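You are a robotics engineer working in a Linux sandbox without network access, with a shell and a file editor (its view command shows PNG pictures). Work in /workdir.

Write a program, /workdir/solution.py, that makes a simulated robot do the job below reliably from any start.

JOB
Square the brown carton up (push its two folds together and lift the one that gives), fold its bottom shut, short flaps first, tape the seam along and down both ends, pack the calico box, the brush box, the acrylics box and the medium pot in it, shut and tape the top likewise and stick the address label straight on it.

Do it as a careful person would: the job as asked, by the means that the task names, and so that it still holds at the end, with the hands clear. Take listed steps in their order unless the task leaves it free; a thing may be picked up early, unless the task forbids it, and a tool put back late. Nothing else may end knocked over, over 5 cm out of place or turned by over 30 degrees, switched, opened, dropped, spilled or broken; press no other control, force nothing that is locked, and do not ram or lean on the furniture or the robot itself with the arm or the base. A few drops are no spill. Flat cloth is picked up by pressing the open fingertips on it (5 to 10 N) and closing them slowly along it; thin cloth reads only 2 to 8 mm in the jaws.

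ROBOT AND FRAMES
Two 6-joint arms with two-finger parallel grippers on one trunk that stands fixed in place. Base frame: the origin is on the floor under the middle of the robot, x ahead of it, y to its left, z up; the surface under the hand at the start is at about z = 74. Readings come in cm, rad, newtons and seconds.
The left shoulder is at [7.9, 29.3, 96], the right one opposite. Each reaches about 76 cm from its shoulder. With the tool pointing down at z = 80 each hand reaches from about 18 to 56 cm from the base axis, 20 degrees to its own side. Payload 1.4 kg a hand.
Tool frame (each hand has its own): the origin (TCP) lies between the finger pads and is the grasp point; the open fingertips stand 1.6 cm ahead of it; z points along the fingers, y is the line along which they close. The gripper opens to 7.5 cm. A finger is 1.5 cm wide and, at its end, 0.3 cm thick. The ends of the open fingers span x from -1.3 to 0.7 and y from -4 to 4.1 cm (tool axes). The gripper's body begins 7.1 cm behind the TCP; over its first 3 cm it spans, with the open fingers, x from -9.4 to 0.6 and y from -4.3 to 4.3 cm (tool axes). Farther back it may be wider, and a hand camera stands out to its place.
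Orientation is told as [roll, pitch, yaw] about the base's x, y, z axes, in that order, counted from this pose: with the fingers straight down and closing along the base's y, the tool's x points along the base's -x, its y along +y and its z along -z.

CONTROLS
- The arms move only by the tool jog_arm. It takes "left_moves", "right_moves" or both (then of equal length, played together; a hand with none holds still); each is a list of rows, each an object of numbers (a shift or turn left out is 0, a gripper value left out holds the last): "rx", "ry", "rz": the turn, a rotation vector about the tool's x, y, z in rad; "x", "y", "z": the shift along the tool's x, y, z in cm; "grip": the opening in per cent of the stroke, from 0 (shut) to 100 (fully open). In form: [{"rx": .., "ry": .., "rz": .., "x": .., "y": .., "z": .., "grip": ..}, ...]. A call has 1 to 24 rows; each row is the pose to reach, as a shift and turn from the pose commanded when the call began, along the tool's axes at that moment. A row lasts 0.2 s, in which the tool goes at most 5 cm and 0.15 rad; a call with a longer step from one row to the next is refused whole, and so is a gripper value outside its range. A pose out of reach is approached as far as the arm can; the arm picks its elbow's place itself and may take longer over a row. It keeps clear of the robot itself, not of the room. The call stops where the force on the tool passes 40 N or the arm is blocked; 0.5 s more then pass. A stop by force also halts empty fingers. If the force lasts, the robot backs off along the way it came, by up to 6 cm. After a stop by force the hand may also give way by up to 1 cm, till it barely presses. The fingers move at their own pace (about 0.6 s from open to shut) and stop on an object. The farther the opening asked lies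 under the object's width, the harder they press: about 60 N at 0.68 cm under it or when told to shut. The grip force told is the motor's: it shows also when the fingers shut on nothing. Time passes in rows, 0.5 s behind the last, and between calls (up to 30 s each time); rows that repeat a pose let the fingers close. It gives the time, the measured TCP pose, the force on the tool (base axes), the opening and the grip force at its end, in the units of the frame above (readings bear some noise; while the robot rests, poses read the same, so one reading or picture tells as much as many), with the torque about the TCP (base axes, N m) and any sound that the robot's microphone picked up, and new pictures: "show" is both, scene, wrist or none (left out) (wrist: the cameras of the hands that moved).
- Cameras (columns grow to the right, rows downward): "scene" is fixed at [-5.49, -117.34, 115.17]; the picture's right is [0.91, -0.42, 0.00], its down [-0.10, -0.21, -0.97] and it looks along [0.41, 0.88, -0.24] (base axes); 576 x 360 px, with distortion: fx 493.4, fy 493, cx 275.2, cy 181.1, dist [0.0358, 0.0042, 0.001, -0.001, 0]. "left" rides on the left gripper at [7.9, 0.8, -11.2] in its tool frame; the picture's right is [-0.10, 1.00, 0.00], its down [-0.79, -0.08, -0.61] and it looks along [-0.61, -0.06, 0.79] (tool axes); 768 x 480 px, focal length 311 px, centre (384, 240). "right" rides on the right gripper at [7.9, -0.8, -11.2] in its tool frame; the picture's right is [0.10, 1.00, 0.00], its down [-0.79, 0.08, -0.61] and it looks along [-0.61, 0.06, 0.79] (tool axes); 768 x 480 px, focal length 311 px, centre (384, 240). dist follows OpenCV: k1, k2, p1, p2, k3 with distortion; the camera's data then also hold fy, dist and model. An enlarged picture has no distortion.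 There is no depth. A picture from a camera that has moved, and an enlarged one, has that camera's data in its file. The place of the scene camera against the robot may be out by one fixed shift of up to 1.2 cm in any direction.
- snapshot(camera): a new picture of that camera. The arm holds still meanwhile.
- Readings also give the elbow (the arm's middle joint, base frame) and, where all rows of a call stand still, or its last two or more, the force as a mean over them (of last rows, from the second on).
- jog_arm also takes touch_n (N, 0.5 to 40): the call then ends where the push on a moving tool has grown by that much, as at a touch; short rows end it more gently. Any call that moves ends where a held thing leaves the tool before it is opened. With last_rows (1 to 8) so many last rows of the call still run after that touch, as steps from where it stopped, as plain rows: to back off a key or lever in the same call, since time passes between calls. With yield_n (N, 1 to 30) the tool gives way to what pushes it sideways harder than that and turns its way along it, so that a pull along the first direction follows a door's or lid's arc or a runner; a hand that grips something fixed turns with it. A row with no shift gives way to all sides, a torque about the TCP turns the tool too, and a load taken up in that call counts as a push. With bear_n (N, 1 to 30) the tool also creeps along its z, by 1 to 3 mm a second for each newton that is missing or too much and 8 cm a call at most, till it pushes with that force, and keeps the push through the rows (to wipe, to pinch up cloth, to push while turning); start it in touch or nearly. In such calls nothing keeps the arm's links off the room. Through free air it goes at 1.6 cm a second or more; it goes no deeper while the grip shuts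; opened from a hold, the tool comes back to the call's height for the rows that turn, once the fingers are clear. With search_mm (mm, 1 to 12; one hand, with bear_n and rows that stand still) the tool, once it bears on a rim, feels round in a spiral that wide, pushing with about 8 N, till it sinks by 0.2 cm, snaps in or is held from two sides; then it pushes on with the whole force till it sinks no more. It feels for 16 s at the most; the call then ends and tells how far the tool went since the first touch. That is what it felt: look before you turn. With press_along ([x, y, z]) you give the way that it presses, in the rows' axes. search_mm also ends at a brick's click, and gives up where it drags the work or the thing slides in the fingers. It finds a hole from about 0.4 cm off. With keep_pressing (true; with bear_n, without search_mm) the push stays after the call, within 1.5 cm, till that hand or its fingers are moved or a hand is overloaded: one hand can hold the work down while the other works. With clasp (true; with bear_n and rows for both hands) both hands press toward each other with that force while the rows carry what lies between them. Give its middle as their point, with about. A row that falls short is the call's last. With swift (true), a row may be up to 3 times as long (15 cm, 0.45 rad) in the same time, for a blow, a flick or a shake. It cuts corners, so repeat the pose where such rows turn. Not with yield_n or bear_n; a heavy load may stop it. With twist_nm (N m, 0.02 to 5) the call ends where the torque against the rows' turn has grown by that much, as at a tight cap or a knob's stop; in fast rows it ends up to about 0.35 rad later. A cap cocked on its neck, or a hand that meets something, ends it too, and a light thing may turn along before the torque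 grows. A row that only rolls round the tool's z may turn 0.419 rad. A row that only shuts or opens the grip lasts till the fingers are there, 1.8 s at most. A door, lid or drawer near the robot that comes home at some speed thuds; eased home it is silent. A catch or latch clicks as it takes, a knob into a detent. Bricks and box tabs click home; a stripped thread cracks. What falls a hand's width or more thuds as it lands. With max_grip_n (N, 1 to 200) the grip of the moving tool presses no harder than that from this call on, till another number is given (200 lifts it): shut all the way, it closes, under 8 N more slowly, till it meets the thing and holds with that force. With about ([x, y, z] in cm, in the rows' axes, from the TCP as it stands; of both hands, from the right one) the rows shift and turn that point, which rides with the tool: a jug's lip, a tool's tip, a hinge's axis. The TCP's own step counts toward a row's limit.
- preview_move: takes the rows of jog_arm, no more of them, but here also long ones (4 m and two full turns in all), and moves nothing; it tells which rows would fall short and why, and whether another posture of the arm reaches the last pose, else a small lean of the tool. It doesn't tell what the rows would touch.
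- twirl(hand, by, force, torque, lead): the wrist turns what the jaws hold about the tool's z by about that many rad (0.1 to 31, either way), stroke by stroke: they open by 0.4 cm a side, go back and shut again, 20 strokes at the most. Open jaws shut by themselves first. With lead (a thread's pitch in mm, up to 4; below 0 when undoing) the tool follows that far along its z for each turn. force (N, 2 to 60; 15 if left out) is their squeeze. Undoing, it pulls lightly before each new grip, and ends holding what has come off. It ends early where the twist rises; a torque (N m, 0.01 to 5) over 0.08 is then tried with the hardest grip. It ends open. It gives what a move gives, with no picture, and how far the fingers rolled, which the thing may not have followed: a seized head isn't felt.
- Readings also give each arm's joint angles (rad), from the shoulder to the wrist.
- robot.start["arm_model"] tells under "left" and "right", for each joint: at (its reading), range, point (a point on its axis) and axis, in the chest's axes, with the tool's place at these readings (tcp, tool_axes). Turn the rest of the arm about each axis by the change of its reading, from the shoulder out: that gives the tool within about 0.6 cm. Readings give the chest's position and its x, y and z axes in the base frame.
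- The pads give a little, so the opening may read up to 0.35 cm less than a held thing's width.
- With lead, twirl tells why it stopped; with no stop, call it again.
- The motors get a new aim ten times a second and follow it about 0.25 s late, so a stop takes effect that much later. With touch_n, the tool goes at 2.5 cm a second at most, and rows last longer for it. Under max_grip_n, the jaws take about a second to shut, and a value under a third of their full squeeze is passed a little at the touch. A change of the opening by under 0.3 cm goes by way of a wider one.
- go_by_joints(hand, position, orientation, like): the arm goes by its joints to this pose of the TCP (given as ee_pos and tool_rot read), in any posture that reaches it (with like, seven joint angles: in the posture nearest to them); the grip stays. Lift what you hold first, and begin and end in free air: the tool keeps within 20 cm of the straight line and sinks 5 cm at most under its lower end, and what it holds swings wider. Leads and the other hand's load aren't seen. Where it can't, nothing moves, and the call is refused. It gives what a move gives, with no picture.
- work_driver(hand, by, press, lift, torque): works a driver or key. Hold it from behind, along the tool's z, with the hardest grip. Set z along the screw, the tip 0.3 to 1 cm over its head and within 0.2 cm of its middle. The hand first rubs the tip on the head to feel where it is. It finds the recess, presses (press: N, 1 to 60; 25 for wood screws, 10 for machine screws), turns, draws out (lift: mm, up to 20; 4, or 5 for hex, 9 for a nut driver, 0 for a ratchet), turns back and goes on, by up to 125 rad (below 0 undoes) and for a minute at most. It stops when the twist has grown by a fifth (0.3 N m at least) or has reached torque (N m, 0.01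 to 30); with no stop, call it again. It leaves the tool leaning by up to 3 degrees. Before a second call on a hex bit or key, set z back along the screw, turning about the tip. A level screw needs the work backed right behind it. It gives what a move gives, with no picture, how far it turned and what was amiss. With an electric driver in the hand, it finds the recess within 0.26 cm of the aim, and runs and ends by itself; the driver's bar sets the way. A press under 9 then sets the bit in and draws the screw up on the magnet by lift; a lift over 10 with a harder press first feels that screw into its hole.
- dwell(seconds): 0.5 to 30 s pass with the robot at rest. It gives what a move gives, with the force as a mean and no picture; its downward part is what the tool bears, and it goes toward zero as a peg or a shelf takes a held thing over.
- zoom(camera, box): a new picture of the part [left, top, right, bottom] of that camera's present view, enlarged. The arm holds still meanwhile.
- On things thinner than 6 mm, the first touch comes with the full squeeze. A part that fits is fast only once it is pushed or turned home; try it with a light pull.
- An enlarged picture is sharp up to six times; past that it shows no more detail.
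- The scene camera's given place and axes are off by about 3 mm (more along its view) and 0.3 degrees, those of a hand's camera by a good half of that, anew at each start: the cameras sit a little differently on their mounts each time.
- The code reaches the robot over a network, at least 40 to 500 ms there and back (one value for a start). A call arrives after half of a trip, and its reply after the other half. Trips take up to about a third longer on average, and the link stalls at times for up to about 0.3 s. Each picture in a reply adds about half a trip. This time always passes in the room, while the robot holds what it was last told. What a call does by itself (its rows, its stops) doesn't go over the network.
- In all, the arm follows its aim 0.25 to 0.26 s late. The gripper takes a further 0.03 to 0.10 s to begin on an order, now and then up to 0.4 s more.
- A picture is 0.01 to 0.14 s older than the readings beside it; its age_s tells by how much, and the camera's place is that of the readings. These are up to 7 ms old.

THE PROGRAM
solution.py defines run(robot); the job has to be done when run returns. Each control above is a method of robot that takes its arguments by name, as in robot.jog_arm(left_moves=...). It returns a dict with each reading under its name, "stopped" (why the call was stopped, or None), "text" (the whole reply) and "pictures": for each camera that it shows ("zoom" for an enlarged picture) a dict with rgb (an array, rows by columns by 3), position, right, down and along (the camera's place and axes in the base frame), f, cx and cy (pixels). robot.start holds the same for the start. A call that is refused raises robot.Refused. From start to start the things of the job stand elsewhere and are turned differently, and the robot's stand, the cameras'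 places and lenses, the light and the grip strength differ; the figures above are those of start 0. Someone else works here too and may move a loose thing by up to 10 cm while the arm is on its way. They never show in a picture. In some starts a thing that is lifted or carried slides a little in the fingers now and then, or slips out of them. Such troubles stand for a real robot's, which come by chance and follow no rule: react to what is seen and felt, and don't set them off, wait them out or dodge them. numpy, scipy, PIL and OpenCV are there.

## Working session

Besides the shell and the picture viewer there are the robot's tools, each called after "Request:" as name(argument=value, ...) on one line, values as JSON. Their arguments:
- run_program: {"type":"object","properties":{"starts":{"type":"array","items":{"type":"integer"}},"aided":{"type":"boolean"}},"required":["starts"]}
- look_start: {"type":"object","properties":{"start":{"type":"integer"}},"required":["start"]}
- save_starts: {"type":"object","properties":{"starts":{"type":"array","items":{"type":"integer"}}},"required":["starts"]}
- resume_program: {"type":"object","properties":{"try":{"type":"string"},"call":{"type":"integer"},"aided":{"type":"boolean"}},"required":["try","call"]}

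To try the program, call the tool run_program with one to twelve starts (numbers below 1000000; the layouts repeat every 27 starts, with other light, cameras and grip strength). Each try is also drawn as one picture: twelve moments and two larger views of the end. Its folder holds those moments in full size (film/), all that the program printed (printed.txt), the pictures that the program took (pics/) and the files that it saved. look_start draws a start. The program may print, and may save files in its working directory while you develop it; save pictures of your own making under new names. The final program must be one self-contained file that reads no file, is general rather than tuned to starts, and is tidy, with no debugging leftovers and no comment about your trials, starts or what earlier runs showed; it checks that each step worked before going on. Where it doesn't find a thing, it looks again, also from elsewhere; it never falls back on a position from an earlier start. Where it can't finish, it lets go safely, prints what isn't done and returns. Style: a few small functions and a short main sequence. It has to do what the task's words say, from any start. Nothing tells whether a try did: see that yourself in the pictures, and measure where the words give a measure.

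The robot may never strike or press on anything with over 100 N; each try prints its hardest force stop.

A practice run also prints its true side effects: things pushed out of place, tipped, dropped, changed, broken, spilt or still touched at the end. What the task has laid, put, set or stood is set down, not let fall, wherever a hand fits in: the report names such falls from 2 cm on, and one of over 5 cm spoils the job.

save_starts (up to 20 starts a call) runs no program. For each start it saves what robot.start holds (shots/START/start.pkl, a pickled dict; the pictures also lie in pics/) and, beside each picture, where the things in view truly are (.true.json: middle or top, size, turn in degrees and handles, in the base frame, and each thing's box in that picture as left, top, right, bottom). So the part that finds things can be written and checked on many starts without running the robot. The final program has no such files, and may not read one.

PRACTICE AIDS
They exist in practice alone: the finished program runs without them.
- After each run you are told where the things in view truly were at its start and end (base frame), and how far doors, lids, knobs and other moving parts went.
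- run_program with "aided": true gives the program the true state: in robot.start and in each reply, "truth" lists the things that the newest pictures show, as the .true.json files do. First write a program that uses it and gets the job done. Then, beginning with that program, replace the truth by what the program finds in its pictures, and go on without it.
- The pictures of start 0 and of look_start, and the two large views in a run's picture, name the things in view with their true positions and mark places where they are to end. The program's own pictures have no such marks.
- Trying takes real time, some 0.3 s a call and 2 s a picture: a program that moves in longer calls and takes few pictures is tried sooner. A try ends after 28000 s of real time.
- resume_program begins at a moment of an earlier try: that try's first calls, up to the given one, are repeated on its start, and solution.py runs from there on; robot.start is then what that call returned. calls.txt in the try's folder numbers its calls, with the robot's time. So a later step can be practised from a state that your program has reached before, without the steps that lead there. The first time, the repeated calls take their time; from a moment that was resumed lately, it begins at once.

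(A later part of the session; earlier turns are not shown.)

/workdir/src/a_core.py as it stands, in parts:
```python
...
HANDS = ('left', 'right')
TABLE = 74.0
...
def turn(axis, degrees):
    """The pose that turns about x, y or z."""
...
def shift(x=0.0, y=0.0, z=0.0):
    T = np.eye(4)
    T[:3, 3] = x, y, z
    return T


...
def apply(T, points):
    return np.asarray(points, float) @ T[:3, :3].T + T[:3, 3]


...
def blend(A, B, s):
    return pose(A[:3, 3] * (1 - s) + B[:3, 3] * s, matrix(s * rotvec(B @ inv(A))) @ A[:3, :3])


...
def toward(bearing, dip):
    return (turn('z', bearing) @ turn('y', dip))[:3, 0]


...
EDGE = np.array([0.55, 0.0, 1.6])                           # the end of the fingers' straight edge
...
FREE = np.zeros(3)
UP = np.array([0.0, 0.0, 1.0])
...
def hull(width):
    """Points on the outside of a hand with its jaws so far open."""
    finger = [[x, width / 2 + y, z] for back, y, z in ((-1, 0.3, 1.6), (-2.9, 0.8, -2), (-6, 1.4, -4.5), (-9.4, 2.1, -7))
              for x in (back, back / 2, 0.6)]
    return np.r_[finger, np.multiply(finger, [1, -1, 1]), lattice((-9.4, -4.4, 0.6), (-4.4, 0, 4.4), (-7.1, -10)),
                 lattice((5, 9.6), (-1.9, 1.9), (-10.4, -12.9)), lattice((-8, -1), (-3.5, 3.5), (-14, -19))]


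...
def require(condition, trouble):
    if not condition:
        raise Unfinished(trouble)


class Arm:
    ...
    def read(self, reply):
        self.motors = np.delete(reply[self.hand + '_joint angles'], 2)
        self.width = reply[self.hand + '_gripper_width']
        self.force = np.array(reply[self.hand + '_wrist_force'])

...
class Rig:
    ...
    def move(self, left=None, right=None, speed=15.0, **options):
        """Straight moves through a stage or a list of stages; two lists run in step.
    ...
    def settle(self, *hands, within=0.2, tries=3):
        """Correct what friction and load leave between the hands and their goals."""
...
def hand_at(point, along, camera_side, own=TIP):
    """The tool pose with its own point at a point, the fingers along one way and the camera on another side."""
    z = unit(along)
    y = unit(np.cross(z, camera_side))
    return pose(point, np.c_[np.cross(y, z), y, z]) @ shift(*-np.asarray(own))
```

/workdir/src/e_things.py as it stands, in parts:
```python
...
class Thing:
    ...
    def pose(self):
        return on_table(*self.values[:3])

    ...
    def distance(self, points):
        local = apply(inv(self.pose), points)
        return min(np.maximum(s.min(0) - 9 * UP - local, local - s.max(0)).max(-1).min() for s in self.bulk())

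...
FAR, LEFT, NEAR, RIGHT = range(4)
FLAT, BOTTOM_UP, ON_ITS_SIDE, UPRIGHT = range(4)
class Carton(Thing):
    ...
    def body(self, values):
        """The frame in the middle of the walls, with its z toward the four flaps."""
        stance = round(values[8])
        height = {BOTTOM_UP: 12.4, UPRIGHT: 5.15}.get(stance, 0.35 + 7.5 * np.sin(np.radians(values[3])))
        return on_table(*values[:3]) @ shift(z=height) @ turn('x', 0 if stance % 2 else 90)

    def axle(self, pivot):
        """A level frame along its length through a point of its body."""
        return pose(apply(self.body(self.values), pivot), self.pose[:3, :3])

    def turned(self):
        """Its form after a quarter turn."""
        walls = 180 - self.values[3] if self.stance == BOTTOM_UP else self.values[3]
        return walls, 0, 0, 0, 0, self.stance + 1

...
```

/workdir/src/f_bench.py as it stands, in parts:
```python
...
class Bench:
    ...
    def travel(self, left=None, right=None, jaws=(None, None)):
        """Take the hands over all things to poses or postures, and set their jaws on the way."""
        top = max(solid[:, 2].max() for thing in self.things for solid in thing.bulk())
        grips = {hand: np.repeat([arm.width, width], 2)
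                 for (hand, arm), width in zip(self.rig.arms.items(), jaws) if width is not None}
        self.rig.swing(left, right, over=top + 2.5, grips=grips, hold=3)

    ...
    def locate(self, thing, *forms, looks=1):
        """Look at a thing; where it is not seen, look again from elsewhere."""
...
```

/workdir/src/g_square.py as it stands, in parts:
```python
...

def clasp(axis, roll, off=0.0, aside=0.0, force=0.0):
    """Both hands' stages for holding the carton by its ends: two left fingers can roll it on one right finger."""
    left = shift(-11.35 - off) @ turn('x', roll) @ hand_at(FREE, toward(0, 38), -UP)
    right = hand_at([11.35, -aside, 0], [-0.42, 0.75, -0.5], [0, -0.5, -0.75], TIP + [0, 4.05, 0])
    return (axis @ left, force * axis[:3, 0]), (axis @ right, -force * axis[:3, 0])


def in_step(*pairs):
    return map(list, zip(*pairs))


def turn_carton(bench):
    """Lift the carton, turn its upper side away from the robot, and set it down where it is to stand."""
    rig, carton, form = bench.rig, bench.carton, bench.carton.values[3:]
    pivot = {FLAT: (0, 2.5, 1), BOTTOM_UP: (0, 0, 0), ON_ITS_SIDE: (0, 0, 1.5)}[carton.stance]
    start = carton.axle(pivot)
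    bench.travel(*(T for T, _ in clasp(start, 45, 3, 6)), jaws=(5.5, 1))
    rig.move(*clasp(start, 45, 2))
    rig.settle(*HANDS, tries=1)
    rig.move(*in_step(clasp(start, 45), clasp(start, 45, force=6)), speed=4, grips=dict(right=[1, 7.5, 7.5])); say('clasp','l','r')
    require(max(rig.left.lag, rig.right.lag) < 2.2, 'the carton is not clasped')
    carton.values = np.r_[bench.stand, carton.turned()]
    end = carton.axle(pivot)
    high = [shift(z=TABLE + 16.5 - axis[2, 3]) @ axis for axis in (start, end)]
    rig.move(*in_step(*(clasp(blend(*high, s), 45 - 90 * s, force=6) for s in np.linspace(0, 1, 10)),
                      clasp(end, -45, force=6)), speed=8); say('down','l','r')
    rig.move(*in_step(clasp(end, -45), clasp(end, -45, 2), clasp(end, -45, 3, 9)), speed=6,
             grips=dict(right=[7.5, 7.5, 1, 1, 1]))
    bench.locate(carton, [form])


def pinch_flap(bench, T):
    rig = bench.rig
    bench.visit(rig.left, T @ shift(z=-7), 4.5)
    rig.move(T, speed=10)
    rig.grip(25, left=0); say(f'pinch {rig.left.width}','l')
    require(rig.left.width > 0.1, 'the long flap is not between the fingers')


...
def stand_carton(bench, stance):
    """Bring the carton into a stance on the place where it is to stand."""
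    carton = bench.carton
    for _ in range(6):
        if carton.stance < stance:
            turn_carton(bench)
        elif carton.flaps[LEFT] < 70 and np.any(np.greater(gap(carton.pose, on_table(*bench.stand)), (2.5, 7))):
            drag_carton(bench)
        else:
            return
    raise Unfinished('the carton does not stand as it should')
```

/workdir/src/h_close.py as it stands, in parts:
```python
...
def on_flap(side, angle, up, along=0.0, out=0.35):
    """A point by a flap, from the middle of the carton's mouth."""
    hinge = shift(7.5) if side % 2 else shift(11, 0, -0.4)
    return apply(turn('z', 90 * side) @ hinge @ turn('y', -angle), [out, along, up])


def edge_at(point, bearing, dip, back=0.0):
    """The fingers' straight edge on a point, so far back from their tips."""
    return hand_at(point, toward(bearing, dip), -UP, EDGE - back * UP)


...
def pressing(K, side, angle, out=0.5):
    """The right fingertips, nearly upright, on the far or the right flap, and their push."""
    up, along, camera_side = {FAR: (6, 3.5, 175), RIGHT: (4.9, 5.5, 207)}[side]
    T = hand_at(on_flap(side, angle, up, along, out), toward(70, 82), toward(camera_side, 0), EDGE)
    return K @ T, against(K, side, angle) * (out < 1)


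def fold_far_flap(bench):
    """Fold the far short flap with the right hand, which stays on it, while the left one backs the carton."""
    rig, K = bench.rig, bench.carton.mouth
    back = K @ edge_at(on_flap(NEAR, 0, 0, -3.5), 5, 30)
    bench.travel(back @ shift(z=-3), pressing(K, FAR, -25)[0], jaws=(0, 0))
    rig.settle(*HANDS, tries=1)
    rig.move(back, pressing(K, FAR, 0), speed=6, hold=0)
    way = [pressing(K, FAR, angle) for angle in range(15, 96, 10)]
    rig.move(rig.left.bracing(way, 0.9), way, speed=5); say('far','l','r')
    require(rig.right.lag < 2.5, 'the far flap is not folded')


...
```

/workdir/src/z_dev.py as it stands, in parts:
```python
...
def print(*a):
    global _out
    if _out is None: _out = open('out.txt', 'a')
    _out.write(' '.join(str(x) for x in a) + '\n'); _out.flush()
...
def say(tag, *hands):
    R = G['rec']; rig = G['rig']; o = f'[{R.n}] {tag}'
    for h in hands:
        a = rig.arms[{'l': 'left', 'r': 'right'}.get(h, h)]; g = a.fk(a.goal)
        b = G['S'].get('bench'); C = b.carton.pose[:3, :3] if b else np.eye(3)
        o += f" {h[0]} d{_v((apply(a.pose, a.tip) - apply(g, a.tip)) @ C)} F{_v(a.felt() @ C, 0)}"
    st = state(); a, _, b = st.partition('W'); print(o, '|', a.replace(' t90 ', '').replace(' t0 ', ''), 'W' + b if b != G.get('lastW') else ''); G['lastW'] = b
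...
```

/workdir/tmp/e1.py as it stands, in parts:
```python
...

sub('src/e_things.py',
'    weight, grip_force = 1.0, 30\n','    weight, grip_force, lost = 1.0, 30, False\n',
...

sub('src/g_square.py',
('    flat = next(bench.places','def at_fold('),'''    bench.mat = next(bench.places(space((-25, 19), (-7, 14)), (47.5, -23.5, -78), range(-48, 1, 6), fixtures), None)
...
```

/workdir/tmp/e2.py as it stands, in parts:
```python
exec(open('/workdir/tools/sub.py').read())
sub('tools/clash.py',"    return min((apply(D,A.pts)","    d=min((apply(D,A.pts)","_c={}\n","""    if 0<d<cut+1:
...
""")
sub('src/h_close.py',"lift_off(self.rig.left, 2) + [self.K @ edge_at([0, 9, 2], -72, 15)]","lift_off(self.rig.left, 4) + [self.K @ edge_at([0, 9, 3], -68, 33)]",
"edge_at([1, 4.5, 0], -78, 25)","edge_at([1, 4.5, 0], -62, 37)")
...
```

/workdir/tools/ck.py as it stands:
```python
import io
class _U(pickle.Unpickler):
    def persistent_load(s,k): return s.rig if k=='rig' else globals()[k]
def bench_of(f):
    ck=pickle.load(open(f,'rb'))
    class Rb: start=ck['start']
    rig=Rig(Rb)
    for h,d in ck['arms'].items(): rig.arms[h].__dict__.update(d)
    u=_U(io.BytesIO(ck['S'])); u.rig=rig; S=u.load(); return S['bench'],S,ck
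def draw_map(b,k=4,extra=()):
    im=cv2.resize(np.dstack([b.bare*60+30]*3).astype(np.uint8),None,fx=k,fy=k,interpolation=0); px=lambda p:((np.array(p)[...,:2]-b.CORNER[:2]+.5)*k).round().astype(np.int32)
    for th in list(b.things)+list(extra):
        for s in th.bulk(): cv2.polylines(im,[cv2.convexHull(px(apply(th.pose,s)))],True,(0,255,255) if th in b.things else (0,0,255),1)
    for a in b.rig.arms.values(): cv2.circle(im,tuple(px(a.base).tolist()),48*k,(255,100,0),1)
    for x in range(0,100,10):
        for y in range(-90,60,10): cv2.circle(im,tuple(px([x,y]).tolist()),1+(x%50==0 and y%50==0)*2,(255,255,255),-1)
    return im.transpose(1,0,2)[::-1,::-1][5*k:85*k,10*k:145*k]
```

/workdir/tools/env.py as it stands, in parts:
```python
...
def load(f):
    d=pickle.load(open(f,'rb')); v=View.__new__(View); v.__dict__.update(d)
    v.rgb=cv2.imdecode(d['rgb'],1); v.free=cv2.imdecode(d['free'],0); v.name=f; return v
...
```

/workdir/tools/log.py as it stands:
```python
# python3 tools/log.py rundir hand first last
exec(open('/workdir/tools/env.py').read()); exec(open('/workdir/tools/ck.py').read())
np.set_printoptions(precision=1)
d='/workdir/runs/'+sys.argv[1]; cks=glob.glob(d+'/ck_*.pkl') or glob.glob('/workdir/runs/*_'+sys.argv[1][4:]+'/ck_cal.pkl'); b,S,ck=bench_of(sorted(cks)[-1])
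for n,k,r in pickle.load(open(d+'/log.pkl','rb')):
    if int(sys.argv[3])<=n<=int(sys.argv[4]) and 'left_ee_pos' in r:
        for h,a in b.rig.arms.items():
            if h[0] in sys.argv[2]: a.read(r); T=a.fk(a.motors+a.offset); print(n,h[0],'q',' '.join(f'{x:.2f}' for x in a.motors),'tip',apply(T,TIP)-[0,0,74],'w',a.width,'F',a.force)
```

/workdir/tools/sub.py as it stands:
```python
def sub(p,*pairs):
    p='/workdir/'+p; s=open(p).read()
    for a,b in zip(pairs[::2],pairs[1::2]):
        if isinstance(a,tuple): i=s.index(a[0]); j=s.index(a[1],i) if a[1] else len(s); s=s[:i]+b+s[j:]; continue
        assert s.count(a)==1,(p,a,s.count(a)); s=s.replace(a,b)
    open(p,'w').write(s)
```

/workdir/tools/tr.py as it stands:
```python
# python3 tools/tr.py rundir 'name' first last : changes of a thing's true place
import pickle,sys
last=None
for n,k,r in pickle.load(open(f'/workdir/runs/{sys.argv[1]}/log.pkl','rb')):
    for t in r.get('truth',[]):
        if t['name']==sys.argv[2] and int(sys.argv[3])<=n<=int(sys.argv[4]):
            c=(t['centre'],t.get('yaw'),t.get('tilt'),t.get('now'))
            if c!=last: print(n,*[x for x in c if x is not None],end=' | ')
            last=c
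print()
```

```bash
cd /workdir && ./show 3 500 '*mishap*' | grep -v heard | sed -n '/^##/p;/checkpoint square/,/^end/p' | grep -v '^\[[0-9]*\] -\?[0-9.]*,' | cut -c1-150
```

```text
## runs/084_start1
== checkpoint square at call 65, 177 s, real 140
[70] clasp l d-.3,-.1,-.2 F9,2,-2 r d.4,.3,0 F-6,-1,1 | C-.1,.3 y1 W90
[72] down l d.3,-.2,1.0 F6,-1,-2 r d-.9,0,-1.3 F-4,-1,2 | C.8,1.5 y2 t82  W91 F 1 0 2 ?
[76] find carton  s0.87 45.8,-14.5,-44.8,91.3 2,-0,3,1 err .3,-.1,-.1,.3 91 F 2 0 2 0
== checkpoint stand1 at call 76, 210 s, real 162
[78] find tape g  s0.89 59.6,-54.6,15.3  err -.1,-.2,-.7 
[81] find tape g  s0.93 58.7,-55.1,14.5  err -1.0,-.7,-1.5 
[93] find tape g  s0.88 58.8,-48.8,38.1  err 0,-.4,1.1 
[97] far l d.4,-.1,.4 F-1,-0,1 r d.2,-1.3,-.4 F0,1,-7 | C-2.5,4.4 y30 W37 F 3 -1 2 0
[99] near l d-2.5,-.4,-4.5 F1,0,-2 r d-.1,-.1,-.4 F1,0,-8 | C-1.6,1.8 y59 W30 F 0 -1 1 0
Mishap: the near flap is not folded.
   at [99] close_carton>fold_near_flap
[108] find carton FAILED s0.24 45.8,-14.5,-44.8,91.3 2,-0,3,1 err -2.2,-4.0,-67.6,29.1 62 F 1 -1 1 1
[111] find carton FAILED s0.33 45.8,-14.5,-44.8,91.3 2,-0,3,1  62 F ? -1 1 1
Mishap: the carton is not to be found.
   at [111] locate
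[119] find carton FAILED s0.24 45.8,-14.5,-44.8,91.3 2,-0,3,1 err -2.2,-4.0,-67.6,29.1 62 F 1 -1 1 1
[122] find carton FAILED s0.33 45.8,-14.5,-44.8,91.3 2,-0,3,1  62 F ? -1 1 1
Mishap: the carton is not to be found.
   at [122] locate
EXC Abort() experiment:1904 > steps:1902 > persevere:1702 > note_mishap:1832
end 123 calls 337 s real 273 cpu 70
## runs/084_start10
== checkpoint square at call 96, 277 s, real 203
[101] clasp l d-.4,.4,-.1 F1,-5,5 r d0,-.1,-.3 F-6,-0,1 | C-.3,.3 y0 W90
[103] down l d.7,.3,1.3 F4,1,1 r d.9,.7,3.3 F-7,1,-4 | C.8,2.4 y-2 t59  W94 F -0 0 1 ?
[107] find carton FAILED s0.20 45.7,-15.0,-42.0,90.9 0,0,0,0  84 F ? 1 ? ?
[110] find carton FAILED s0.22 45.7,-15.0,-42.0,90.9 0,0,0,0 err 12.3,13.0,6.5,7.3 84 F -0 1 1 ?
[113] find carton FAILED s0.05 45.7,-15.0,-42.0,90.9 0,0,0,0  84 F ? 1 ? ?
Mishap: the carton is not to be found.
   at [113] close_carton>stand_carton>turn_carton>locate
[121] find carton FAILED s0.26 45.7,-15.0,-42.0,90.9 0,0,0,0 err 12.4,13.0,6.3,7.6 83 F -0 1 1 ?
[124] find carton FAILED s0.32 45.7,-15.0,-42.0,90.9 0,0,0,0  83 F ? 1 ? ?
Mishap: the carton is not to be found.
   at [124] locate
EXC Abort() experiment:1904 > steps:1902 > persevere:1702 > note_mishap:1832
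end 125 calls 370 s real 298 cpu 66
```

```bash
cd /workdir && sed -n '/checkpoint room/,/checkpoint square/p' runs/084_start10/out.txt | cut -c1-150; python3 tools/tr.py 084_start10 'brown carton' 96 106; python3 tools/log.py 084_start10 lr 99 104 | cut -c1-200; grep -h 'down l' runs/07*/out.txt runs/08*/out.txt | cut -c1-120
```

```text
== checkpoint room at call 67, 168 s, real 124
[69] find carton  s0.94 51.0,-29.6,-78.2,1.5  err -.3,-.1,.0,-.5 
[76] find carton  s0.95 47.9,-22.1,-74.0,1.7  err -.2,.2,.2,-.3 
[80] 45 l d.2,-1.0,0 F7,2,-13 r d-.9,.4,1.0 F-8,0,-7 | C-2.8,.4 y1 W52
[84] find carton  s0.94 47.8,-21.0,-73.7,35.4  err 0,-.2,.2,.4 
[89] over l d.7,-.5,.1 F2,2,-9 r d.8,-.2,.3 F-2,1,-1 | C-11.5,0.6 y-1 W135
[96] find carton  s0.90 48.7,-13.7,-81.1,90.9   
== checkpoint square at call 96, 277 s, real 203
96 [49.0, -13.6, 74.2] -80.0 0 | 101 [48.9, -13.4, 74.2] -81.0 0 | 102 [43.7, -18.9, 84.0] -44.0 59 | 103 [43.7, -18.8, 84.1] -44.0 59 | 104 [35.3, -26.6, 74.7] -49.0 19 | 
99 l q 0.68 0.50 2.34 -0.81 1.40 -0.95 tip [45.3 -0.9  9.3] w 5.49 F [-1.   1.5  0.4]
99 r q -0.23 0.48 2.16 -0.28 0.80 -0.21 tip [ 51.3 -28.5   9.2] w 1.01 F [-0.6  0.4 -0.6]
100 l q 0.66 0.49 2.35 -0.84 1.38 -0.99 tip [45.8 -0.5  9.8] w 5.49 F [ 2.  -1.5 -0.2]
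100 r q -0.22 0.48 2.15 -0.28 0.81 -0.20 tip [ 51.3 -28.1   9.1] w 1.01 F [-2.6 -0.2  0.1]
101 l q 0.70 0.51 2.29 -0.83 1.41 -0.96 tip [46.2 -2.6 10.6] w 5.49 F [-1.8  7.8  0.3]
101 r q -0.22 0.48 2.15 -0.27 0.81 -0.19 tip [ 51.2 -28.    9. ] w 7.46 F [ 0.5 -6.   1. ]
102 l q 0.58 0.41 2.21 -0.59 1.02 0.64 tip [39.9 -5.4 14.6] w 5.49 F [-5.1  7.6  5.2]
102 r q -0.12 1.10 0.65 1.16 0.49 -1.02 tip [ 60.3 -21.8  15.7] w 7.46 F [ 5.7 -5.7  5.5]
103 l q 0.58 0.41 2.21 -0.60 1.02 0.65 tip [40.  -5.5 14.7] w 5.49 F [-6.5  6.8  5.1]
103 r q -0.12 1.10 0.66 1.16 0.49 -1.02 tip [ 60.4 -21.8  15.7] w 7.46 F [ 6.7 -5.3  4. ]
104 l q 0.58 0.34 2.35 -0.62 1.01 0.62 tip [36.9 -3.4 13.4] w 5.49 F [ 1.2 -1.8 -1.1]
104 r q -0.28 0.98 1.02 1.29 0.52 -1.34 tip [ 52.9 -28.9  11.7] w 0.94 F [ 2.8 -1.4 -0.1]
[176] down l d-.2,-.4,-.1 F10,-1,-2 r d-.2,.5,1.8 F-4,-1,-2 | C-.2,.7 y3 t180  W87
[186] down l d.0,.1,-.4 F8,-1,-1 r d.1,-.4,.4 F-4,0,-1 | C.0,.5 y-1 W87 F -0 1 0 2
[87] down l d-.2,.3,-.3 F8,-0,1 r d.2,.2,-.1 F-5,-1,1 | C0,-.1 y-1  W93 F -0 0 -1 -0
[86] down l d-.3,.2,-.5 F8,-1,0 r d.1,.2,.1 F-6,-0,1 | C-.1,-.2 y-1 W93 F -0 0 0 ?
[135] down l d.1,-.4,.2 F8,1,-0 r d.6,0,.1 F-6,0,-0 | C.3,-.3 y-1 W89 F 82 ? 86 29
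[238] down l d-.3,-.5,0 F7,0,-1 r d.2,-.4,.1 F-6,1,-0 | C-.1,.1 y1 t179  W87
[248] down l d-.5,.2,-.6 F8,-1,-1 r d-.1,.1,-.2 F-5,-0,1 | C-.2,.2 y-1 t89  W87 F -0 ? 0 ?
[70] down l d.7,-.9,.9 F5,1,-1 r d-.5,.4,-.8 F-4,-1,2 | C.9,1.3 y4 t3  W87
[80] down l d-.7,-.8,-.2 F10,-0,-1 r d.9,.7,.6 F-6,-1,0 | C-.5,.1 y3 W86 F -0 ? 0 1
[89] down l d.4,.1,.1 F4,0,1 r d-1.5,.1,-.2 F-3,-1,1 | C.6,.6 y5 t88  W77 F 1 ? 0 -0
[98] down l d.9,.0,.8 F4,0,1 r d-1.1,-.3,-.1 F-3,1,0 | C1.0,.1 y4 t85  W76 F -1 1 0 -0
[84] down l d-.3,.2,-.3 F8,-1,0 r d0,.4,.1 F-6,-0,1 | C-.1,-.1 y-1 W93 F -0 0 0 ?
[131] down l d-.1,-1.1,.3 F6,1,-0 r d.2,-.4,.0 F-5,1,0 | C-1.5,6.3 y14 t179  W93 F ? ? 55 -1
[140] down l d-.2,.8,-.3 F5,-1,1 r d.1,-.8,-1.0 F-5,1,1 | C.3,3.6 y-6 t180  
[72] down l d.3,-.2,1.0 F6,-1,-2 r d-.9,0,-1.3 F-4,-1,2 | C.8,1.5 y2 t82  W91 F 1 0 2 ?
[103] down l d.7,.3,1.3 F4,1,1 r d.9,.7,3.3 F-7,1,-4 | C.8,2.4 y-2 t59  W94 F -0 0 1 ?
```

```bash
cd /workdir && sed -n '1,/checkpoint room/p' runs/084_start10/out.txt | cut -c1-130; python3 - <<'E'
exec(open('tools/sub.py').read())
sub('src/g_square.py', ("def clasp(axis", "def pinch_flap"), '''def clasp(axis, roll, off=0.0, aside=0.0, force=0.0):
    """Both hands' stages for holding the carton by its ends: two left fingers can roll it on one right finger."""
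    left = shift(-11.35 - off) @ turn('x', roll) @ hand_at(FREE, toward(0, 37), -UP, [-1, 0, 1.6])
    right = hand_at([11.35, -aside, 0], [-0.42, 0.75, -0.5], [-0.2, -0.5, -0.75], EDGE + [0, 4.05, 0])
    return (axis @ left, force * axis[:3, 0]), (axis @ right, -force * axis[:3, 0])


def in_step(*pairs):
    return map(list, zip(*pairs))


def lift_carton(bench, pivot, by):
    """Clasp the carton at a pivot, turn its upper side away from the robot by so much, and set it on its stand."""
    rig, carton, form = bench.rig, bench.carton, bench.carton.values[3:]
    start = carton.axle(pivot)
    bench.travel(*(T for T, _ in clasp(start, 45, 3, 6)), jaws=(6.5, 1))
    rig.move(*clasp(start, 45, 2))
    rig.settle(*HANDS, tries=1)
    rig.move(*in_step(clasp(start, 45), clasp(start, 45, force=7)), speed=4, grips=dict(right=[1, 7.5, 7.5])); say('clasp','l','r')
    require(max(rig.left.lag, rig.right.lag) < 2.2, 'the carton is not clasped')
    carton.values = np.r_[bench.stand, carton.turned() if by else form]
    end, roll = carton.axle(pivot), 45 - by
    high = [shift(z=TABLE + 17 - axis[2, 3] if by else 0.5) @ axis for axis in (start, end)]
    rig.move(*in_step(*(clasp(blend(*high, s), 45 - by * s, force=7) for s in np.linspace(0, 1, 10)),
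                      clasp(end, roll, force=7)), speed=8); say('down','l','r')
    rig.move(*in_step(clasp(end, roll), clasp(end, roll, 2), clasp(end, roll, 3, 9)), speed=6,
             grips=dict(right=[7.5, 7.5, 1, 1, 1]))
    bench.locate(carton, [form])


''', '''        if carton.stance < stance:
            turn_carton(bench)
''', '''        if carton.stance == FLAT and bench.label.distance(apply(clasp(carton.axle(FREE), 45, 3)[0][0], hull(6.5))) < 2:
            lift_carton(bench, (0, 3.5, 0), 0)
        elif carton.stance < stance:
            lift_carton(bench, (0, -1, -1) if carton.stance == BOTTOM_UP else (0, 0, 1.3), 90)
''')
sub('src/h_close.py', "back = K @ edge_at(on_flap(NEAR, 0, 0, -3.5), 5, 30)", "back = K @ hand_at([-11.35, 2.5, -1], toward(0, 30), -UP)", "pressing(K, FAR, -25)[0], jaws=(0, 0))", "pressing(K, FAR, -25)[0], jaws=(7.5, 0))",
"while the left one backs the carton.", "while two left fingers keep the carton square.", "Fold the far short flap with the right hand, which stays on it,", "Fold and hold the far short flap with the right hand,")
E
./go end;  ./dryall 1 10 | grep 'fold\|flap\|carton'
```

```text
== checkpoint cal at call 21, 40 s, real 41
[23] find calico  s0.93 43.0,-5.1,1.9  err -.6,0,-1.1 
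[25] find calico  s0.94 43.5,-5.4,1.6  err -.1,-.3,-1.4 
[34] find calico  s0.93 37.0,15.6,2.0  err .0,-.1,0 
[36] find brush   s0.84 44.6,-0.3,12.0  err .2,-.7,-1.0 
[38] find brush   s0.88 44.5,0.2,11.9  err .1,-.2,-1.1 
Mishap: the brush box is not in the fingers.
   at [44] make_room>set_aside>carry>put_down>swing>send>_check>check_load
[52] find carton  s0.97 50.8,-29.8,-78.1,1.2  err -.5,-.3,.1,-.8 
[54] find brush   s0.88 44.1,-0.0,13.6  err -.2,-.2,-.4 
[56] find brush   s0.87 44.2,-0.1,13.3  err -.1,-.3,-.7 
[67] find brush   s0.89 36.7,22.8,14.8  err .1,-.3,-.2 
== checkpoint room at call 67, 168 s, real 124
08:47:21
lean fold_far_flap right n=2: 1: -16 , 10: -13 
close_carton>fold_near_flap LR n=1: 1: 2.8 finB-elbow
close_carton>roll_right_flap LR n=2: 1: 2.7 finB-cam, 10: 2.9 body-cam
lean roll_right_flap right n=1: 1: -11 
close_carton>bar_long_flaps>T LR n=2: 10: 1.9 tipB-stalk, 1: 2.0 tipA-body
close_carton>bar_long_flaps LR n=2: 1: 2.2 tipA-body, 10: 2.2 tipA-body
```

```bash
cd /workdir && python3 - <<'E'
exec(open('tools/sub.py').read())
sub('src/e_things.py', ("    def axle(", "    def turned"), '''    def axle(self, offset):
        """A level frame along its length, so far off the middle of its walls."""
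        return pose(self.body(self.values)[:3, 3], self.pose[:3, :3]) @ shift(*offset)

''')
sub('src/g_square.py', "end, roll = carton.axle(pivot), 45 - by", "end, roll = carton.axle(apply(turn('x', -by), pivot)), 45 - by",
"(0, -1, -1) if carton.stance == BOTTOM_UP else (0, 0, 1.3), 90)", "(0, -1.3, -(carton.stance == BOTTOM_UP)), 90)")
E
./go end;  ./dryall 1 10 | grep 'carton'
```

```text
08:48:12
stand_carton>lift_carton>T lE n=1: 1: -0.3 cam-addre1
stand_carton>lift_carton lE n=1: 1: -0.3 cam-addre1
close_carton>fold_near_flap LR n=1: 1: 2.8 finB-elbow
close_carton>roll_right_flap LR n=2: 1: 2.7 finB-cam, 10: 2.9 body-cam
close_carton>bar_long_flaps>T LR n=2: 10: 1.9 tipB-stalk, 1: 2.0 tipA-body
close_carton>bar_long_flaps LR n=2: 1: 2.2 tipA-body, 10: 2.2 tipA-body
```

Request:
run_program(starts=[1,10], aided=true)

```text
start 1: the program ran to its end; ended at 325 s after 117 calls; force stops 0; side effects: kit gun is still touched; kit gun does not stay where it was left; picture: runs/085_start1/film.png
truly, at the start (base frame, cm): brown carton middle [52.3, -15.9, 74.2], turned -78.0 degrees; calico box middle [35.0, -1.7, 75.8], turned 29.0 degrees; brown carton inside top [48.1, -16.8, 81.8], turned -78.0 degrees; brush box middle [35.4, 5.4, 75.0], turned 13.0 degrees; acrylics box middle [26.8, 19.9, 75.7], turned -138.0 degrees; medium pot middle [38.7, 26.0, 75.9], turned -125.0 degrees; address label middle [45.8, 15.9, 81.5], turned -57.0 degrees; brown carton left bottom flap middle [43.5, -14.2, 74.8], turned to 0.0 degrees (shut 90.0, open 0.0); brown carton front bottom flap middle [43.8, -17.7, 74.2], turned to 0.0 degrees (shut 90.0, open 0.0); brown carton left wall middle [51.5, -12.5, 74.8], turned to 2.0 degrees (shut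 90.0, open 0.0); brown carton back bottom flap middle [47.0, -32.4, 75.1], turned to 0.0 degrees (shut 90.0, open 0.0); label feeder middle [49.0, 17.9, 77.7], turned -57.0 degrees; brown carton left top flap middle [59.6, -10.8, 74.8], turned to 0.0 degrees (shut 90.0, open 0.0); brown carton right bottom flap middle [48.1, -35.7, 74.4], turned to -0.0 degrees (shut 90.0, open 0.0); brown carton front top flap middle [60.7, -14.1, 74.2], turned to 0.0 degrees (shut 90.0, open 0.0); brown carton back wall middle [55.4, -30.6, 75.1], turned to 178.0 degrees (shut 90.0, open 0.0)
truly, at the end (base frame, cm): brown carton middle [38.9, -20.1, 86.4], turned -47.0 degrees; calico box middle [29.8, 12.1, 75.8], turned 29.0 degrees; brown carton inside top [44.5, -14.9, 90.6], turned -47.0 degrees; brush box middle [35.4, 5.4, 75.0], turned 13.0 degrees; acrylics box middle [26.8, 19.9, 75.7], turned -138.0 degrees; medium pot middle [38.7, 26.0, 75.9], turned -125.0 degrees; red tape gun middle [58.6, -50.1, 78.0], turned 36.0 degrees; used round brush middle [17.0, 53.8, 84.1], turned -45.0 degrees; used flat brush middle [18.0, 54.1, 84.6], turned -45.0 degrees; brown carton right top flap middle [52.0, -22.8, 78.2], turned to -0.0 degrees (shut 90.0, open 0.0); used filbert brush middle [18.2, 55.3, 83.6], turned -45.0 degrees; brown carton right wall middle [52.0, -22.8, 86.4], turned to 91.7 degrees (shut 90.0, open 0.0); brown brush pot middle [16.3, 55.9, 80.2], turned -45.0 degrees; brown carton right bottom flap middle [52.0, -22.8, 94.6], turned to -0.0 degrees (shut 90.0, open 0.0); brown carton front top flap middle [38.9, -20.1, 77.8], turned to 0.2 degrees (shut 90.0, open 0.0); brown carton front bottom flap middle [38.9, -20.1, 95.0], turned to 1.2 degrees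 (shut 90.0, open 0.0)
truly, parts that move: brown carton left bottom flap turns from 90 (shut) to 0 (open) degrees: 0 at the start, 0 to 3.7 on the way, 1.4 at the end; brown carton front bottom flap turns from 90 (shut) to 0 (open) degrees: 0 at the start, 0 to 1.2 on the way, 1.2 at the end; brown carton left wall turns from 90 (shut) to 0 (open) degrees: 2 at the start, 2 to 135 on the way, 91.7 at the end; brown carton back bottom flap turns from 90 (shut) to 0 (open) degrees: 0 at the start, 0 to 0 on the way, 0 at the end; brown carton left top flap turns from 90 (shut) to 0 (open) degrees: 0 at the start, 0 to 4.8 on the way, 1.4 at the end; brown carton right bottom flap turns from 90 (shut) to 0 (open) degrees: -0 at the start, -0 to -0 on the way, -0 at the end; brown carton front top flap turns from 90 (shut) to 0 (open) degrees: 0 at the start, 0 to 0.2 on the way, 0.2 at the end; brown carton back wall turns from 90 (shut) to 0 (open) degrees: 178 at the start, 45 to 178 on the way, 88.3 at the end

start 10: the program ran to its end; ended at 643 s after 213 calls; force stops 0; side effects: kit carton is still touched; picture: runs/085_start10/film.png
truly, at the start (base frame, cm): brown carton middle [49.7, -22.2, 74.2], turned -78.0 degrees; calico box middle [43.6, -5.1, 75.8], turned 3.0 degrees; brown carton inside top [45.6, -23.0, 81.8], turned -78.0 degrees; brush box middle [44.4, 0.4, 75.0], turned 13.0 degrees; acrylics box middle [33.1, 7.5, 75.7], turned 5.0 degrees; medium pot middle [53.3, 13.7, 75.9], turned 61.0 degrees; address label middle [60.4, 4.8, 81.5], turned -70.0 degrees; brown carton left bottom flap middle [41.0, -20.4, 74.8], turned to 0.0 degrees (shut 90.0, open 0.0); brown carton front bottom flap middle [41.3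, -23.9, 74.2], turned to 0.0 degrees (shut 90.0, open 0.0); brown carton left wall middle [49.0, -18.7, 74.8], turned to 2.0 degrees (shut 90.0, open 0.0); brown carton back bottom flap middle [44.3, -38.6, 75.1], turned to 0.0 degrees (shut 90.0, open 0.0); brown carton right bottom flap middle [45.4, -42.0, 74.4], turned to -0.0 degrees (shut 90.0, open 0.0); brown carton left top flap middle [57.1, -17.1, 74.8], turned to 0.0 degrees (shut 90.0, open 0.0); brown carton back wall middle [52.7, -36.9, 75.1], turned to 178.0 degrees (shut 90.0, open 0.0); brown carton front top flap middle [58.2, -20.4, 74.2], turned to 0.0 degrees (shut 90.0, open 0.0); label feeder middle [64.0, 6.1, 77.7], turned -70.0 degrees
truly, at the end (base frame, cm): brown carton middle [45.1, -19.6, 86.4], turned -20.0 degrees; brown carton inside top [47.7, -12.4, 90.6], turned -20.0 degrees; acrylics box middle [33.1, 7.5, 75.7], turned 5.0 degrees; address label middle [60.4, 4.8, 81.5], turned -70.0 degrees; brown carton front bottom flap middle [45.7, -17.9, 94.5], turned to 29.5 degrees (shut 90.0, open 0.0); brown carton right bottom flap middle [54.6, -14.9, 91.2], turned to 85.0 degrees (shut 90.0, open 0.0); brown carton right wall middle [58.2, -16.2, 86.4], turned to 89.9 degrees (shut 90.0, open 0.0); brown carton front top flap middle [45.1, -19.6, 77.8], turned to 0.4 degrees (shut 90.0, open 0.0); brown carton left bottom flap middle [40.7, -9.9, 91.2], turned to 85.0 degrees (shut 90.0, open 0.0); brown carton back bottom flap middle [49.6, -7.2, 94.4], turned to 33.6 degrees (shut 90.0, open 0.0); brown carton back wall middle [50.3, -5.2, 86.4], turned to 90.1 degrees (shut 90.0, open 0.0); brown carton right top flap middle [58.2, -16.2, 78.2], turned to -0.0 degrees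 (shut 90.0, open 0.0); brown carton left wall middle [37.2, -8.6, 86.4], turned to 89.9 degrees (shut 90.0, open 0.0); brown carton back top flap middle [50.3, -5.3, 77.8], turned to 1.4 degrees (shut 90.0, open 0.0); brown carton left top flap middle [37.2, -8.6, 78.2], turned to 0.0 degrees (shut 90.0, open 0.0); red tape gun middle [58.8, -48.4, 76.9], turned 42.0 degrees
truly, parts that move: brown carton left bottom flap turns from 90 (shut) to 0 (open) degrees: 0 at the start, 0 to 96.5 on the way, 85 at the end; brown carton front bottom flap turns from 90 (shut) to 0 (open) degrees: 0 at the start, 0 to 59.9 on the way, 29.5 at the end; brown carton left wall turns from 90 (shut) to 0 (open) degrees: 2 at the start, 2 to 135 on the way, 89.9 at the end; brown carton back bottom flap turns from 90 (shut) to 0 (open) degrees: 0 at the start, -0.1 to 70.5 on the way, 33.6 at the end; brown carton right bottom flap turns from 90 (shut) to 0 (open) degrees: -0 at the start, -0 to 94 on the way, 85 at the end; brown carton left top flap turns from 90 (shut) to 0 (open) degrees: 0 at the start, 0 to 0 on the way, 0 at the end; brown carton back wall turns from 90 (shut) to 0 (open) degrees: 178 at the start, 45 to 178 on the way, 90.1 at the end; brown carton front top flap turns from 90 (shut) to 0 (open) degrees: 0 at the start, -2.5 to 6.4 on the way, 0.4 at the end
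```

```bash
cd /workdir && cat > lg <<'E'
#!/bin/bash
# ./lg [from-checkpoint] : short log of the last run
./show 3 500 '*mishap*' | grep -v heard | sed -n "/^##/p;/checkpoint ${1:-cal}/,/^end/p" | grep -v '^\[[0-9]*\] -\?[0-9.]*,' | grep -v 'find \(tape\|calico\|brush\|acryl\|medium\|addres\).*  s0.[7-9]' | sed 's/== checkpoint/==/;s/find carton/fc/;s/, real.*//' | cut -c1-140
E
chmod +x lg; ./lg square
```

```text
## runs/085_start1
== square at call 64, 174 s
[69] clasp l d.1,.2,.5 F7,-1,-1 r d.1,.2,0 F-6,-1,1 | C-.3,.3 y0 W91
[70] down l d.8,-.4,1.0 F4,-1,-1 r d-1.5,-.5,-2.1 F-4,1,1 | C.9,.9 y6 t4  W88
[74] fc  s0.91 45.2,-15.2,-45.9,87.4  err .2,0,-.2,-.7 
[79] clasp l d-.3,.1,-.1 F7,-0,0 r d.2,-.1,-.2 F-7,0,1 | C-.3,-.2 y-1 W90
[81] down l d-.5,-.3,0 F10,-1,-1 r d.3,.0,-.3 F-5,2,-0 | C-.7,0 y-2 W93 F -0 0 1 1
   [82] !! stopped in row 15 (right hand): blocked
Mishap: stopped in row 15 (right hand): the arm was blocked; the commanded pose is now the measured one.
   at [82] close_carton>stand_carton>lift_carton>move
[90] fc  s0.84 44.0,-15.2,-46.6,91.8 1,-1,3,4 err -.3,-.5,.2,.1 92 F -0 0 1 1
== stand1 at call 90, 247 s
   [95] !! stopped in row 11 (right hand): blocked
Mishap: stopped in row 11 (right hand): the arm was blocked; the commanded pose is now the measured one.
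   at [95] close_carton>ready_gun>carry>take>visit>travel>swing
[103] fc  s0.75 44.3,-15.0,-46.9,90.2 -1,1,3,2 err 0,-.3,-.1,-1.5 92 F -0 0 1 1
== stand1 at call 103, 290 s
Mishap: the tape gun does not come down.
   at [116] close_carton>ready_gun>carry>put_down
EXC Abort() experiment:1905 > steps:1903 > persevere:1703 > note_mishap:1833
end 117 calls 325 s real 249 cpu 52
## runs/085_start10
== square at call 78, 229 s
[82] clasp l d.1,.1,.3 F7,0,-0 r d0,.0,-.1 F-6,-1,1 | C-.2,.5 y0 W91
[84] down l d-.1,-.2,.5 F8,-1,-1 r d-.1,.6,.7 F-5,-1,1 | C-.2,.2 y1 W89 F -0 0 1 -0
[88] fc  s0.88 46.0,-14.3,-40.8,89.0 0,-0,3,0 err .3,.5,.2,.1 89 F -0 0 1 -0
== stand1 at call 88, 265 s
[112] far l d.2,.2,.1 F-2,0,2 r d.1,.2,-.1 F1,-1,-5 | C.2,-.2 y2 W88 F 90 0 1 -0
[114] near l d.4,.2,.7 F1,0,-8 r d.1,-.1,-.3 F0,-0,-4 | C1.6,-.1 y5 W92 F 93 0 85 -0
[115] shut l d.4,-.2,1.0 F2,0,-6 | C1.7,.2 y4 W92 F 93 0 79 1
[116] roll l d.3,-.5,1.1 F-1,1,-4 | C2.0,1.4 y1 W92 F 93 -0 96 60
[117] off l d.1,.4,.1 F1,-0,-0 r d.9,.2,-.5 F-0,-1,-4 | C1.7,1.5 y-2 W92 F 94 -0 79 27
[118] free | C1.6,1.5 y-2 W92 F 88 -0 79 27
[120] fc  s0.87 48.3,-14.3,-42.7,92.4 90,1,83,29  92 F 88 -0 79 27
[123] pinch 0.28 l d.1,-.7,.2 F-0,0,0 | C-.1,-.5 y-0 W92 F 88 1 79 26
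[127] dragged l d.2,-.1,.4 F-1,0,-1 | C-.1,.2 y1 
[131] fc  s0.87 46.0,-14.7,-40.7,92.5 90,2,83,28 err .2,.1,.3,.2 92 F 88 1 79 26
[134] pinch 0.28 l d.1,-.1,-.2 F-2,0,1 | C-.2,-.2 y-0 W92 F 88 2 79 25
[137] first l d.1,2.1,-.3 F-5,-2,-3 r d.5,-2.3,-.4 F-1,2,-7 | C.4,3.1 y6 t91  W92 F 88 4 79 26
[139] 75 l d.1,.7,4.8 F4,-1,-7 r d1.8,-1.5,-1.3 F-3,1,-3 | C.1,2.1 y27 t85  W90 F 84 27 83 23
[143] fc FAILED s0.24 46.0,-14.7,-40.7,92.5 90,38,90,90 err -2.1,-2.7,-24.3,2.8 90 F 81 12 82 20
[145] fc FAILED s0.47 46.0,-14.7,-40.7,92.5 90,38,90,90 err -2.1,-2.8,-24.5,2.8 90 F 81 12 82 20
[147] fc FAILED s0.54 46.0,-14.7,-40.7,92.5 90,38,90,90 err -2.1,-2.8,-24.3,2.8 90 F 81 12 82 20
Mishap: the carton is not to be found.
   at [147] close_carton>fold_long_flaps>held_shut>locate
[155] fc  s0.77 48.4,-11.0,-15.9,89.7 80,10,84,18 err .0,-.3,-.3,.1 90 F 78 11 80 14
[158] pinch 0.28 l d.2,.3,-.3 F-2,-0,1 | C.0,.1 y0 W90 F 78 11 80 14
[162] dragged l d.1,.0,0 F-2,0,1 | C-.3,.0 y1 
[166] fc  s0.88 45.8,-14.9,-41.4,89.7 79,11,88,16 err .3,-.1,-.1,.1 90 F 78 11 80 14
== stand1 at call 166, 499 s
[171] pinch 0.28 l d-.1,-.1,-.3 F-1,0,1 | C-.3,-.2 y-0 W90 F 78 12 80 14
[174] first l d-.2,2.5,-.6 F-3,-3,-4 r d.8,-1.6,1.3 F-1,3,-13 | C.2,3.5 y8 t91  W90 F 78 13 80 15
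[176] 75 l d-.2,.7,5.7 F6,-0,-8 r d2.7,-1.4,-1.2 F-3,2,-4 | C0,2.6 y30 t82  W90 F 81 20 81 19
[180] fc  s0.74 48.7,-12.7,-16.5,87.2 81,33,82,95 err .4,-.6,-.4,-2.7 90 F 82 12 82 20
   tip 3.4,-8.3,-1.0
Mishap: the flaps are not held shut.
   at [180] close_carton>fold_long_flaps>held_shut
[187] fc  s0.74 49.2,-9.7,-16.0,89.0 85,11,88,25 err .0,-.4,.3,-.9 90 F 82 12 82 20
[190] pinch 0.28 l d.3,.3,-.2 F-2,-0,1 | C-.1,.1 y-0 W90 F 82 11 82 20
[194] dragged l d.1,.1,.2 F-2,-1,1 | C-.3,-.1 y1 
[198] fc  s0.86 45.7,-14.8,-40.8,89.9 84,12,92,22 err .3,.0,.4,0 90 F 82 11 82 20
== stand1 at call 198, 596 s
[203] pinch 0.28 l d.0,.1,-.3 F-4,-0,2 | C-.2,.0 y-0 W90 F 82 12 82 20
[206] first l d-.1,2.2,-.5 F-1,-3,-5 r d.7,-1.5,0 F-1,2,-9 | C.3,3.5 y8 t91  W90 F 82 15 82 23
[208] 75 l d-.2,1.4,.9 F-1,-2,-1 r d1.3,-2.0,-.8 F-2,2,-5 | C.1,2.9 y13 t87  W92 F 88 70 89 30
[212] fc  s0.67 47.7,-13.4,-20.5,90.8 86,30,85,101 err .0,-1.0,-.6,.9 90 F 85 34 85 30
   tip 2.8,-7.8,-2.1
Mishap: the flaps are not held shut.
   at [212] close_carton>fold_long_flaps>held_shut
EXC Abort() experiment:1905 > steps:1903 > persevere:1703 > note_mishap:1833
end 213 calls 640 s real 479 cpu 62
```

```bash
cd /workdir && grep -v heard runs/082_start10/out.txt | sed -n '/short l/,/Mishap/p' | head -12 | cut -c1-140; grep -h -A7 'short l' runs/07[0-5]*/out.txt | tail -18 | cut -c1-140; grep -n -A22 'def fold_short' bak/src_075/h_close.py | head -5; sed -n '/def roll_right\|def fold_first\|def fold_right/,/^def /p' bak/src_075/h_close.py | head -30
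```

```text
[114] short l d.1,.2,0 F1,0,-6 r d2.1,-.1,-.4 F-3,0,-3 | C-.4,-.3 y-1 W89 F 58 0 96 -0
[115] far l d.2,.0,-.1 F0,0,-6 r d.2,-.5,-.5 F1,1,-5 | C-.9,-.3 y-0 W92 F 98 0 95 -0
[116] shut l d.3,-1.6,-.2 F-2,2,-2 | C-1.5,-1.4 y12 W87 F 98 0 98 -4
[117] roll l d0,-.3,.3 F1,0,-5 | C-.6,1.2 y-1 W92 F 102 0 101 59
[118] took r d.1,-.2,-1.2 F0,-1,-1 | C-.6,1.2 y-1 W92 F 89 0 102 60
[119] off r d.1,-.4,-1.7 F0,-0,1 | C-1.8,3.4 y4 W89 F 83 0 86 32
[120] first r d.5,.4,-1.0 F-0,-1,-7 | C-1.4,5.3 y12 W89 F 83 0 86 31
[123] find carton  s0.91 48.6,-10.8,-30.4,89.9 83,-1,87,93 err .3,-.9,.5,1.0 89 F 83 0 86 31
   tip 5.0,-7.7,-.5
Mishap: the flaps are not held shut.
[291] short l d.9,.4,1.1 F0,-1,-8 r d-.5,0,-1.2 F-1,-1,-1 | C1.2,.9 y3 W87 F 82 0 72 0
[292] far l d.1,.6,.0 F0,-1,-7 r d-.8,-.8,-1.3 F1,0,-2 | C1.2,.9 y3 W87 F 105 0 90 0
[293] shut l d0,.0,.4 F2,-0,-6 | C1.2,.9 y3 W87 F 105 0 84 0
[294] roll l d.0,-.6,.6 F-2,2,-3 | C1.2,1.1 y1 W87 F 105 0 96 56
[295] took r d-.4,.1,-.4 F0,-0,-4 | C1.2,1.1 y1 W87 F 89 0 96 57
[296] off r d-2.1,-.1,-.3 F2,0,-3 | C-1.0,2.4 y-3 W87 F 89 0 85 49
[297] first r d-1.9,0,-.4 F2,-1,-10 | C-.9,2.4 y-2 W87 F 90 0 90 90
[299] find carton  s0.78 45.7,-11.9,-44.1,92.3 90,5,90,92  87 F 90 0 90 90
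32:def fold_short_flaps(bench):
33-    """Fold both short flaps and hold them, with the left jaws astride the right long flap."""
34-    rig, K = bench.rig, bench.carton.mouth
35-
36-    def near(angle):
def fold_right_flap(bench):
    """Roll the right long flap over the short ones with the left jaws, and hold it shut with the right hand."""
    rig, K = bench.rig, bench.carton.mouth

    def roll(angle, press=0, bearing=22):
        return K @ astride(RIGHT, angle, -6.5, np.interp(angle, [30, 70], [-0.2, 1.2]), bearing, 30, -0.43), -press * UP
    rig.move([roll(0, 5, 8), roll(0, 4)], speed=5, grips=dict(left=[7.5, 1.7])); say('shut','l')
    rig.move([roll(a, 4) for a in range(10, 71, 5)], speed=7); say('roll','l')
    rig.move(right=[pressing(K, FAR, 90, 3.5, out) for out in (1, 7.5)] + [pressing(K, RIGHT, 55, 5.5, 4)]
             + [(pressing(K, RIGHT, 58, 5.5)[0], press * UP) for press in (0, -5)], speed=10); say('took','r')
    rig.move([roll(58)] + [K @ astride(RIGHT, 56, x, 2.3, 15, 30, 0.3) for x in (-9, -14)], speed=8); say('off','r')
    rig.move(right=[pressing(K, RIGHT, a, 5.5, force=a / 8) for a in (65, 75, 85, 90)], speed=6); say('first','r')
    bench.carton.values[4:8] = 90, 0, 90, 90


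def fold_left_flap(bench):
```

```bash
cd /workdir && python3 tools/log.py 085_start1 r 81 83 | cut -c1-200;  python3 tools/log.py 085_start1 r 93 96; python3 tools/log.py 085_start1 r 110 116; grep 'find tape' runs/085_start1/out.txt; sed -n '82p;95p' runs/085_start1/calls.txt | cut -c1-300; python3 - <<'E'
import pickle,numpy as np
c=pickle.load(open('/workdir/runs/085_start1/ck_cal.pkl','rb'))
for h in c['arms']: print(np.degrees(c['arms'][h]['offset']).round(1),c['arms'][h]['drift'].round(1))
E
python3 tools/tr.py 085_start1 'red tape gun' 90 117
```

```text
81 r q -0.14 1.30 0.39 1.41 0.53 -0.89 tip [ 57.9 -23.7  12.7] w 7.42 F [ 1.9 -3.8  1.3]
82 r q -0.31 1.01 0.92 1.37 0.53 -1.21 tip [ 52.3 -31.1  13.1] w 1.02 F [-3.1  1.4 -1.1]
94 r q -0.69 0.98 0.33 1.46 1.02 -0.55 tip [ 49.8 -58.4  26.1] w 7.49 F [ 1.6 -1.6  0.9]
95 r q -0.69 0.89 1.28 0.70 1.00 -0.83 tip [ 48.4 -58.2   6.2] w 7.49 F [-1.3  1.1 -0.7]
110 r q -0.69 1.11 0.99 0.62 0.80 -0.86 tip [ 55.4 -59.7   5.8] w 3.81 F [-2.4  1.2  0.1]
111 r q -0.72 1.11 1.01 0.61 0.80 -0.89 tip [ 54.2 -61.1   5.1] w 3.81 F [ 0.1 -0.5  0.9]
112 r q -0.70 1.11 1.03 0.63 0.81 -0.89 tip [ 54.  -59.7   4.3] w 3.81 F [-0.2 -0.5  1.7]
113 r q -0.65 1.25 0.87 0.63 0.83 -0.82 tip [ 56.9 -58.5   1.6] w 3.81 F [-3.6  3.7 -0.7]
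114 r q -0.65 1.24 0.87 0.61 0.83 -0.82 tip [ 57.  -58.7   1.7] w 2.18 F [-3.1  1.8  0.9]
115 r q -0.62 1.15 0.90 0.83 0.75 -1.07 tip [ 55.9 -54.3   4.9] w 2.18 F [ 3.1 -2.3 -4.7]
116 r q -0.62 1.18 0.94 0.74 0.75 -1.08 tip [ 56.3 -54.7   3. ] w 2.18 F [-0.2 -0.6 -2. ]
[93] find tape g  s0.90 59.5,-54.8,15.9  err -.2,-.4,-.1 
[106] find tape g  s0.90 60.2,-55.8,23.9  err -.1,-.7,.9 
[109] find tape g  s0.85 60.5,-55.2,23.1  err .2,-.1,.1 
82 228.4 s jog_arm
95 270.7 s jog_arm
[ 0.6  0.6 -0.1 -2.8  1.7 -1.9] [-1.2 -0.3  0.7]
[-0.3  0.3 -0.5 -5.8  0.8 -2.1] [-2.5  0.4  0.3]
91 [59.7, -54.4, 76.9] 16.0 0 | 96 [59.8, -54.5, 76.9] 17.0 0 | 97 [60.3, -55.1, 76.9] 23.0 0 | 114 [60.2, -54.8, 76.9] 22.0 0 | 115 [58.2, -49.8, 79.8] 36.0 2 | 116 [58.6, -50.1, 78.0] 36.0 3 | 117 [58.6, -50.1, 78.0] 36.0 4 | 
```

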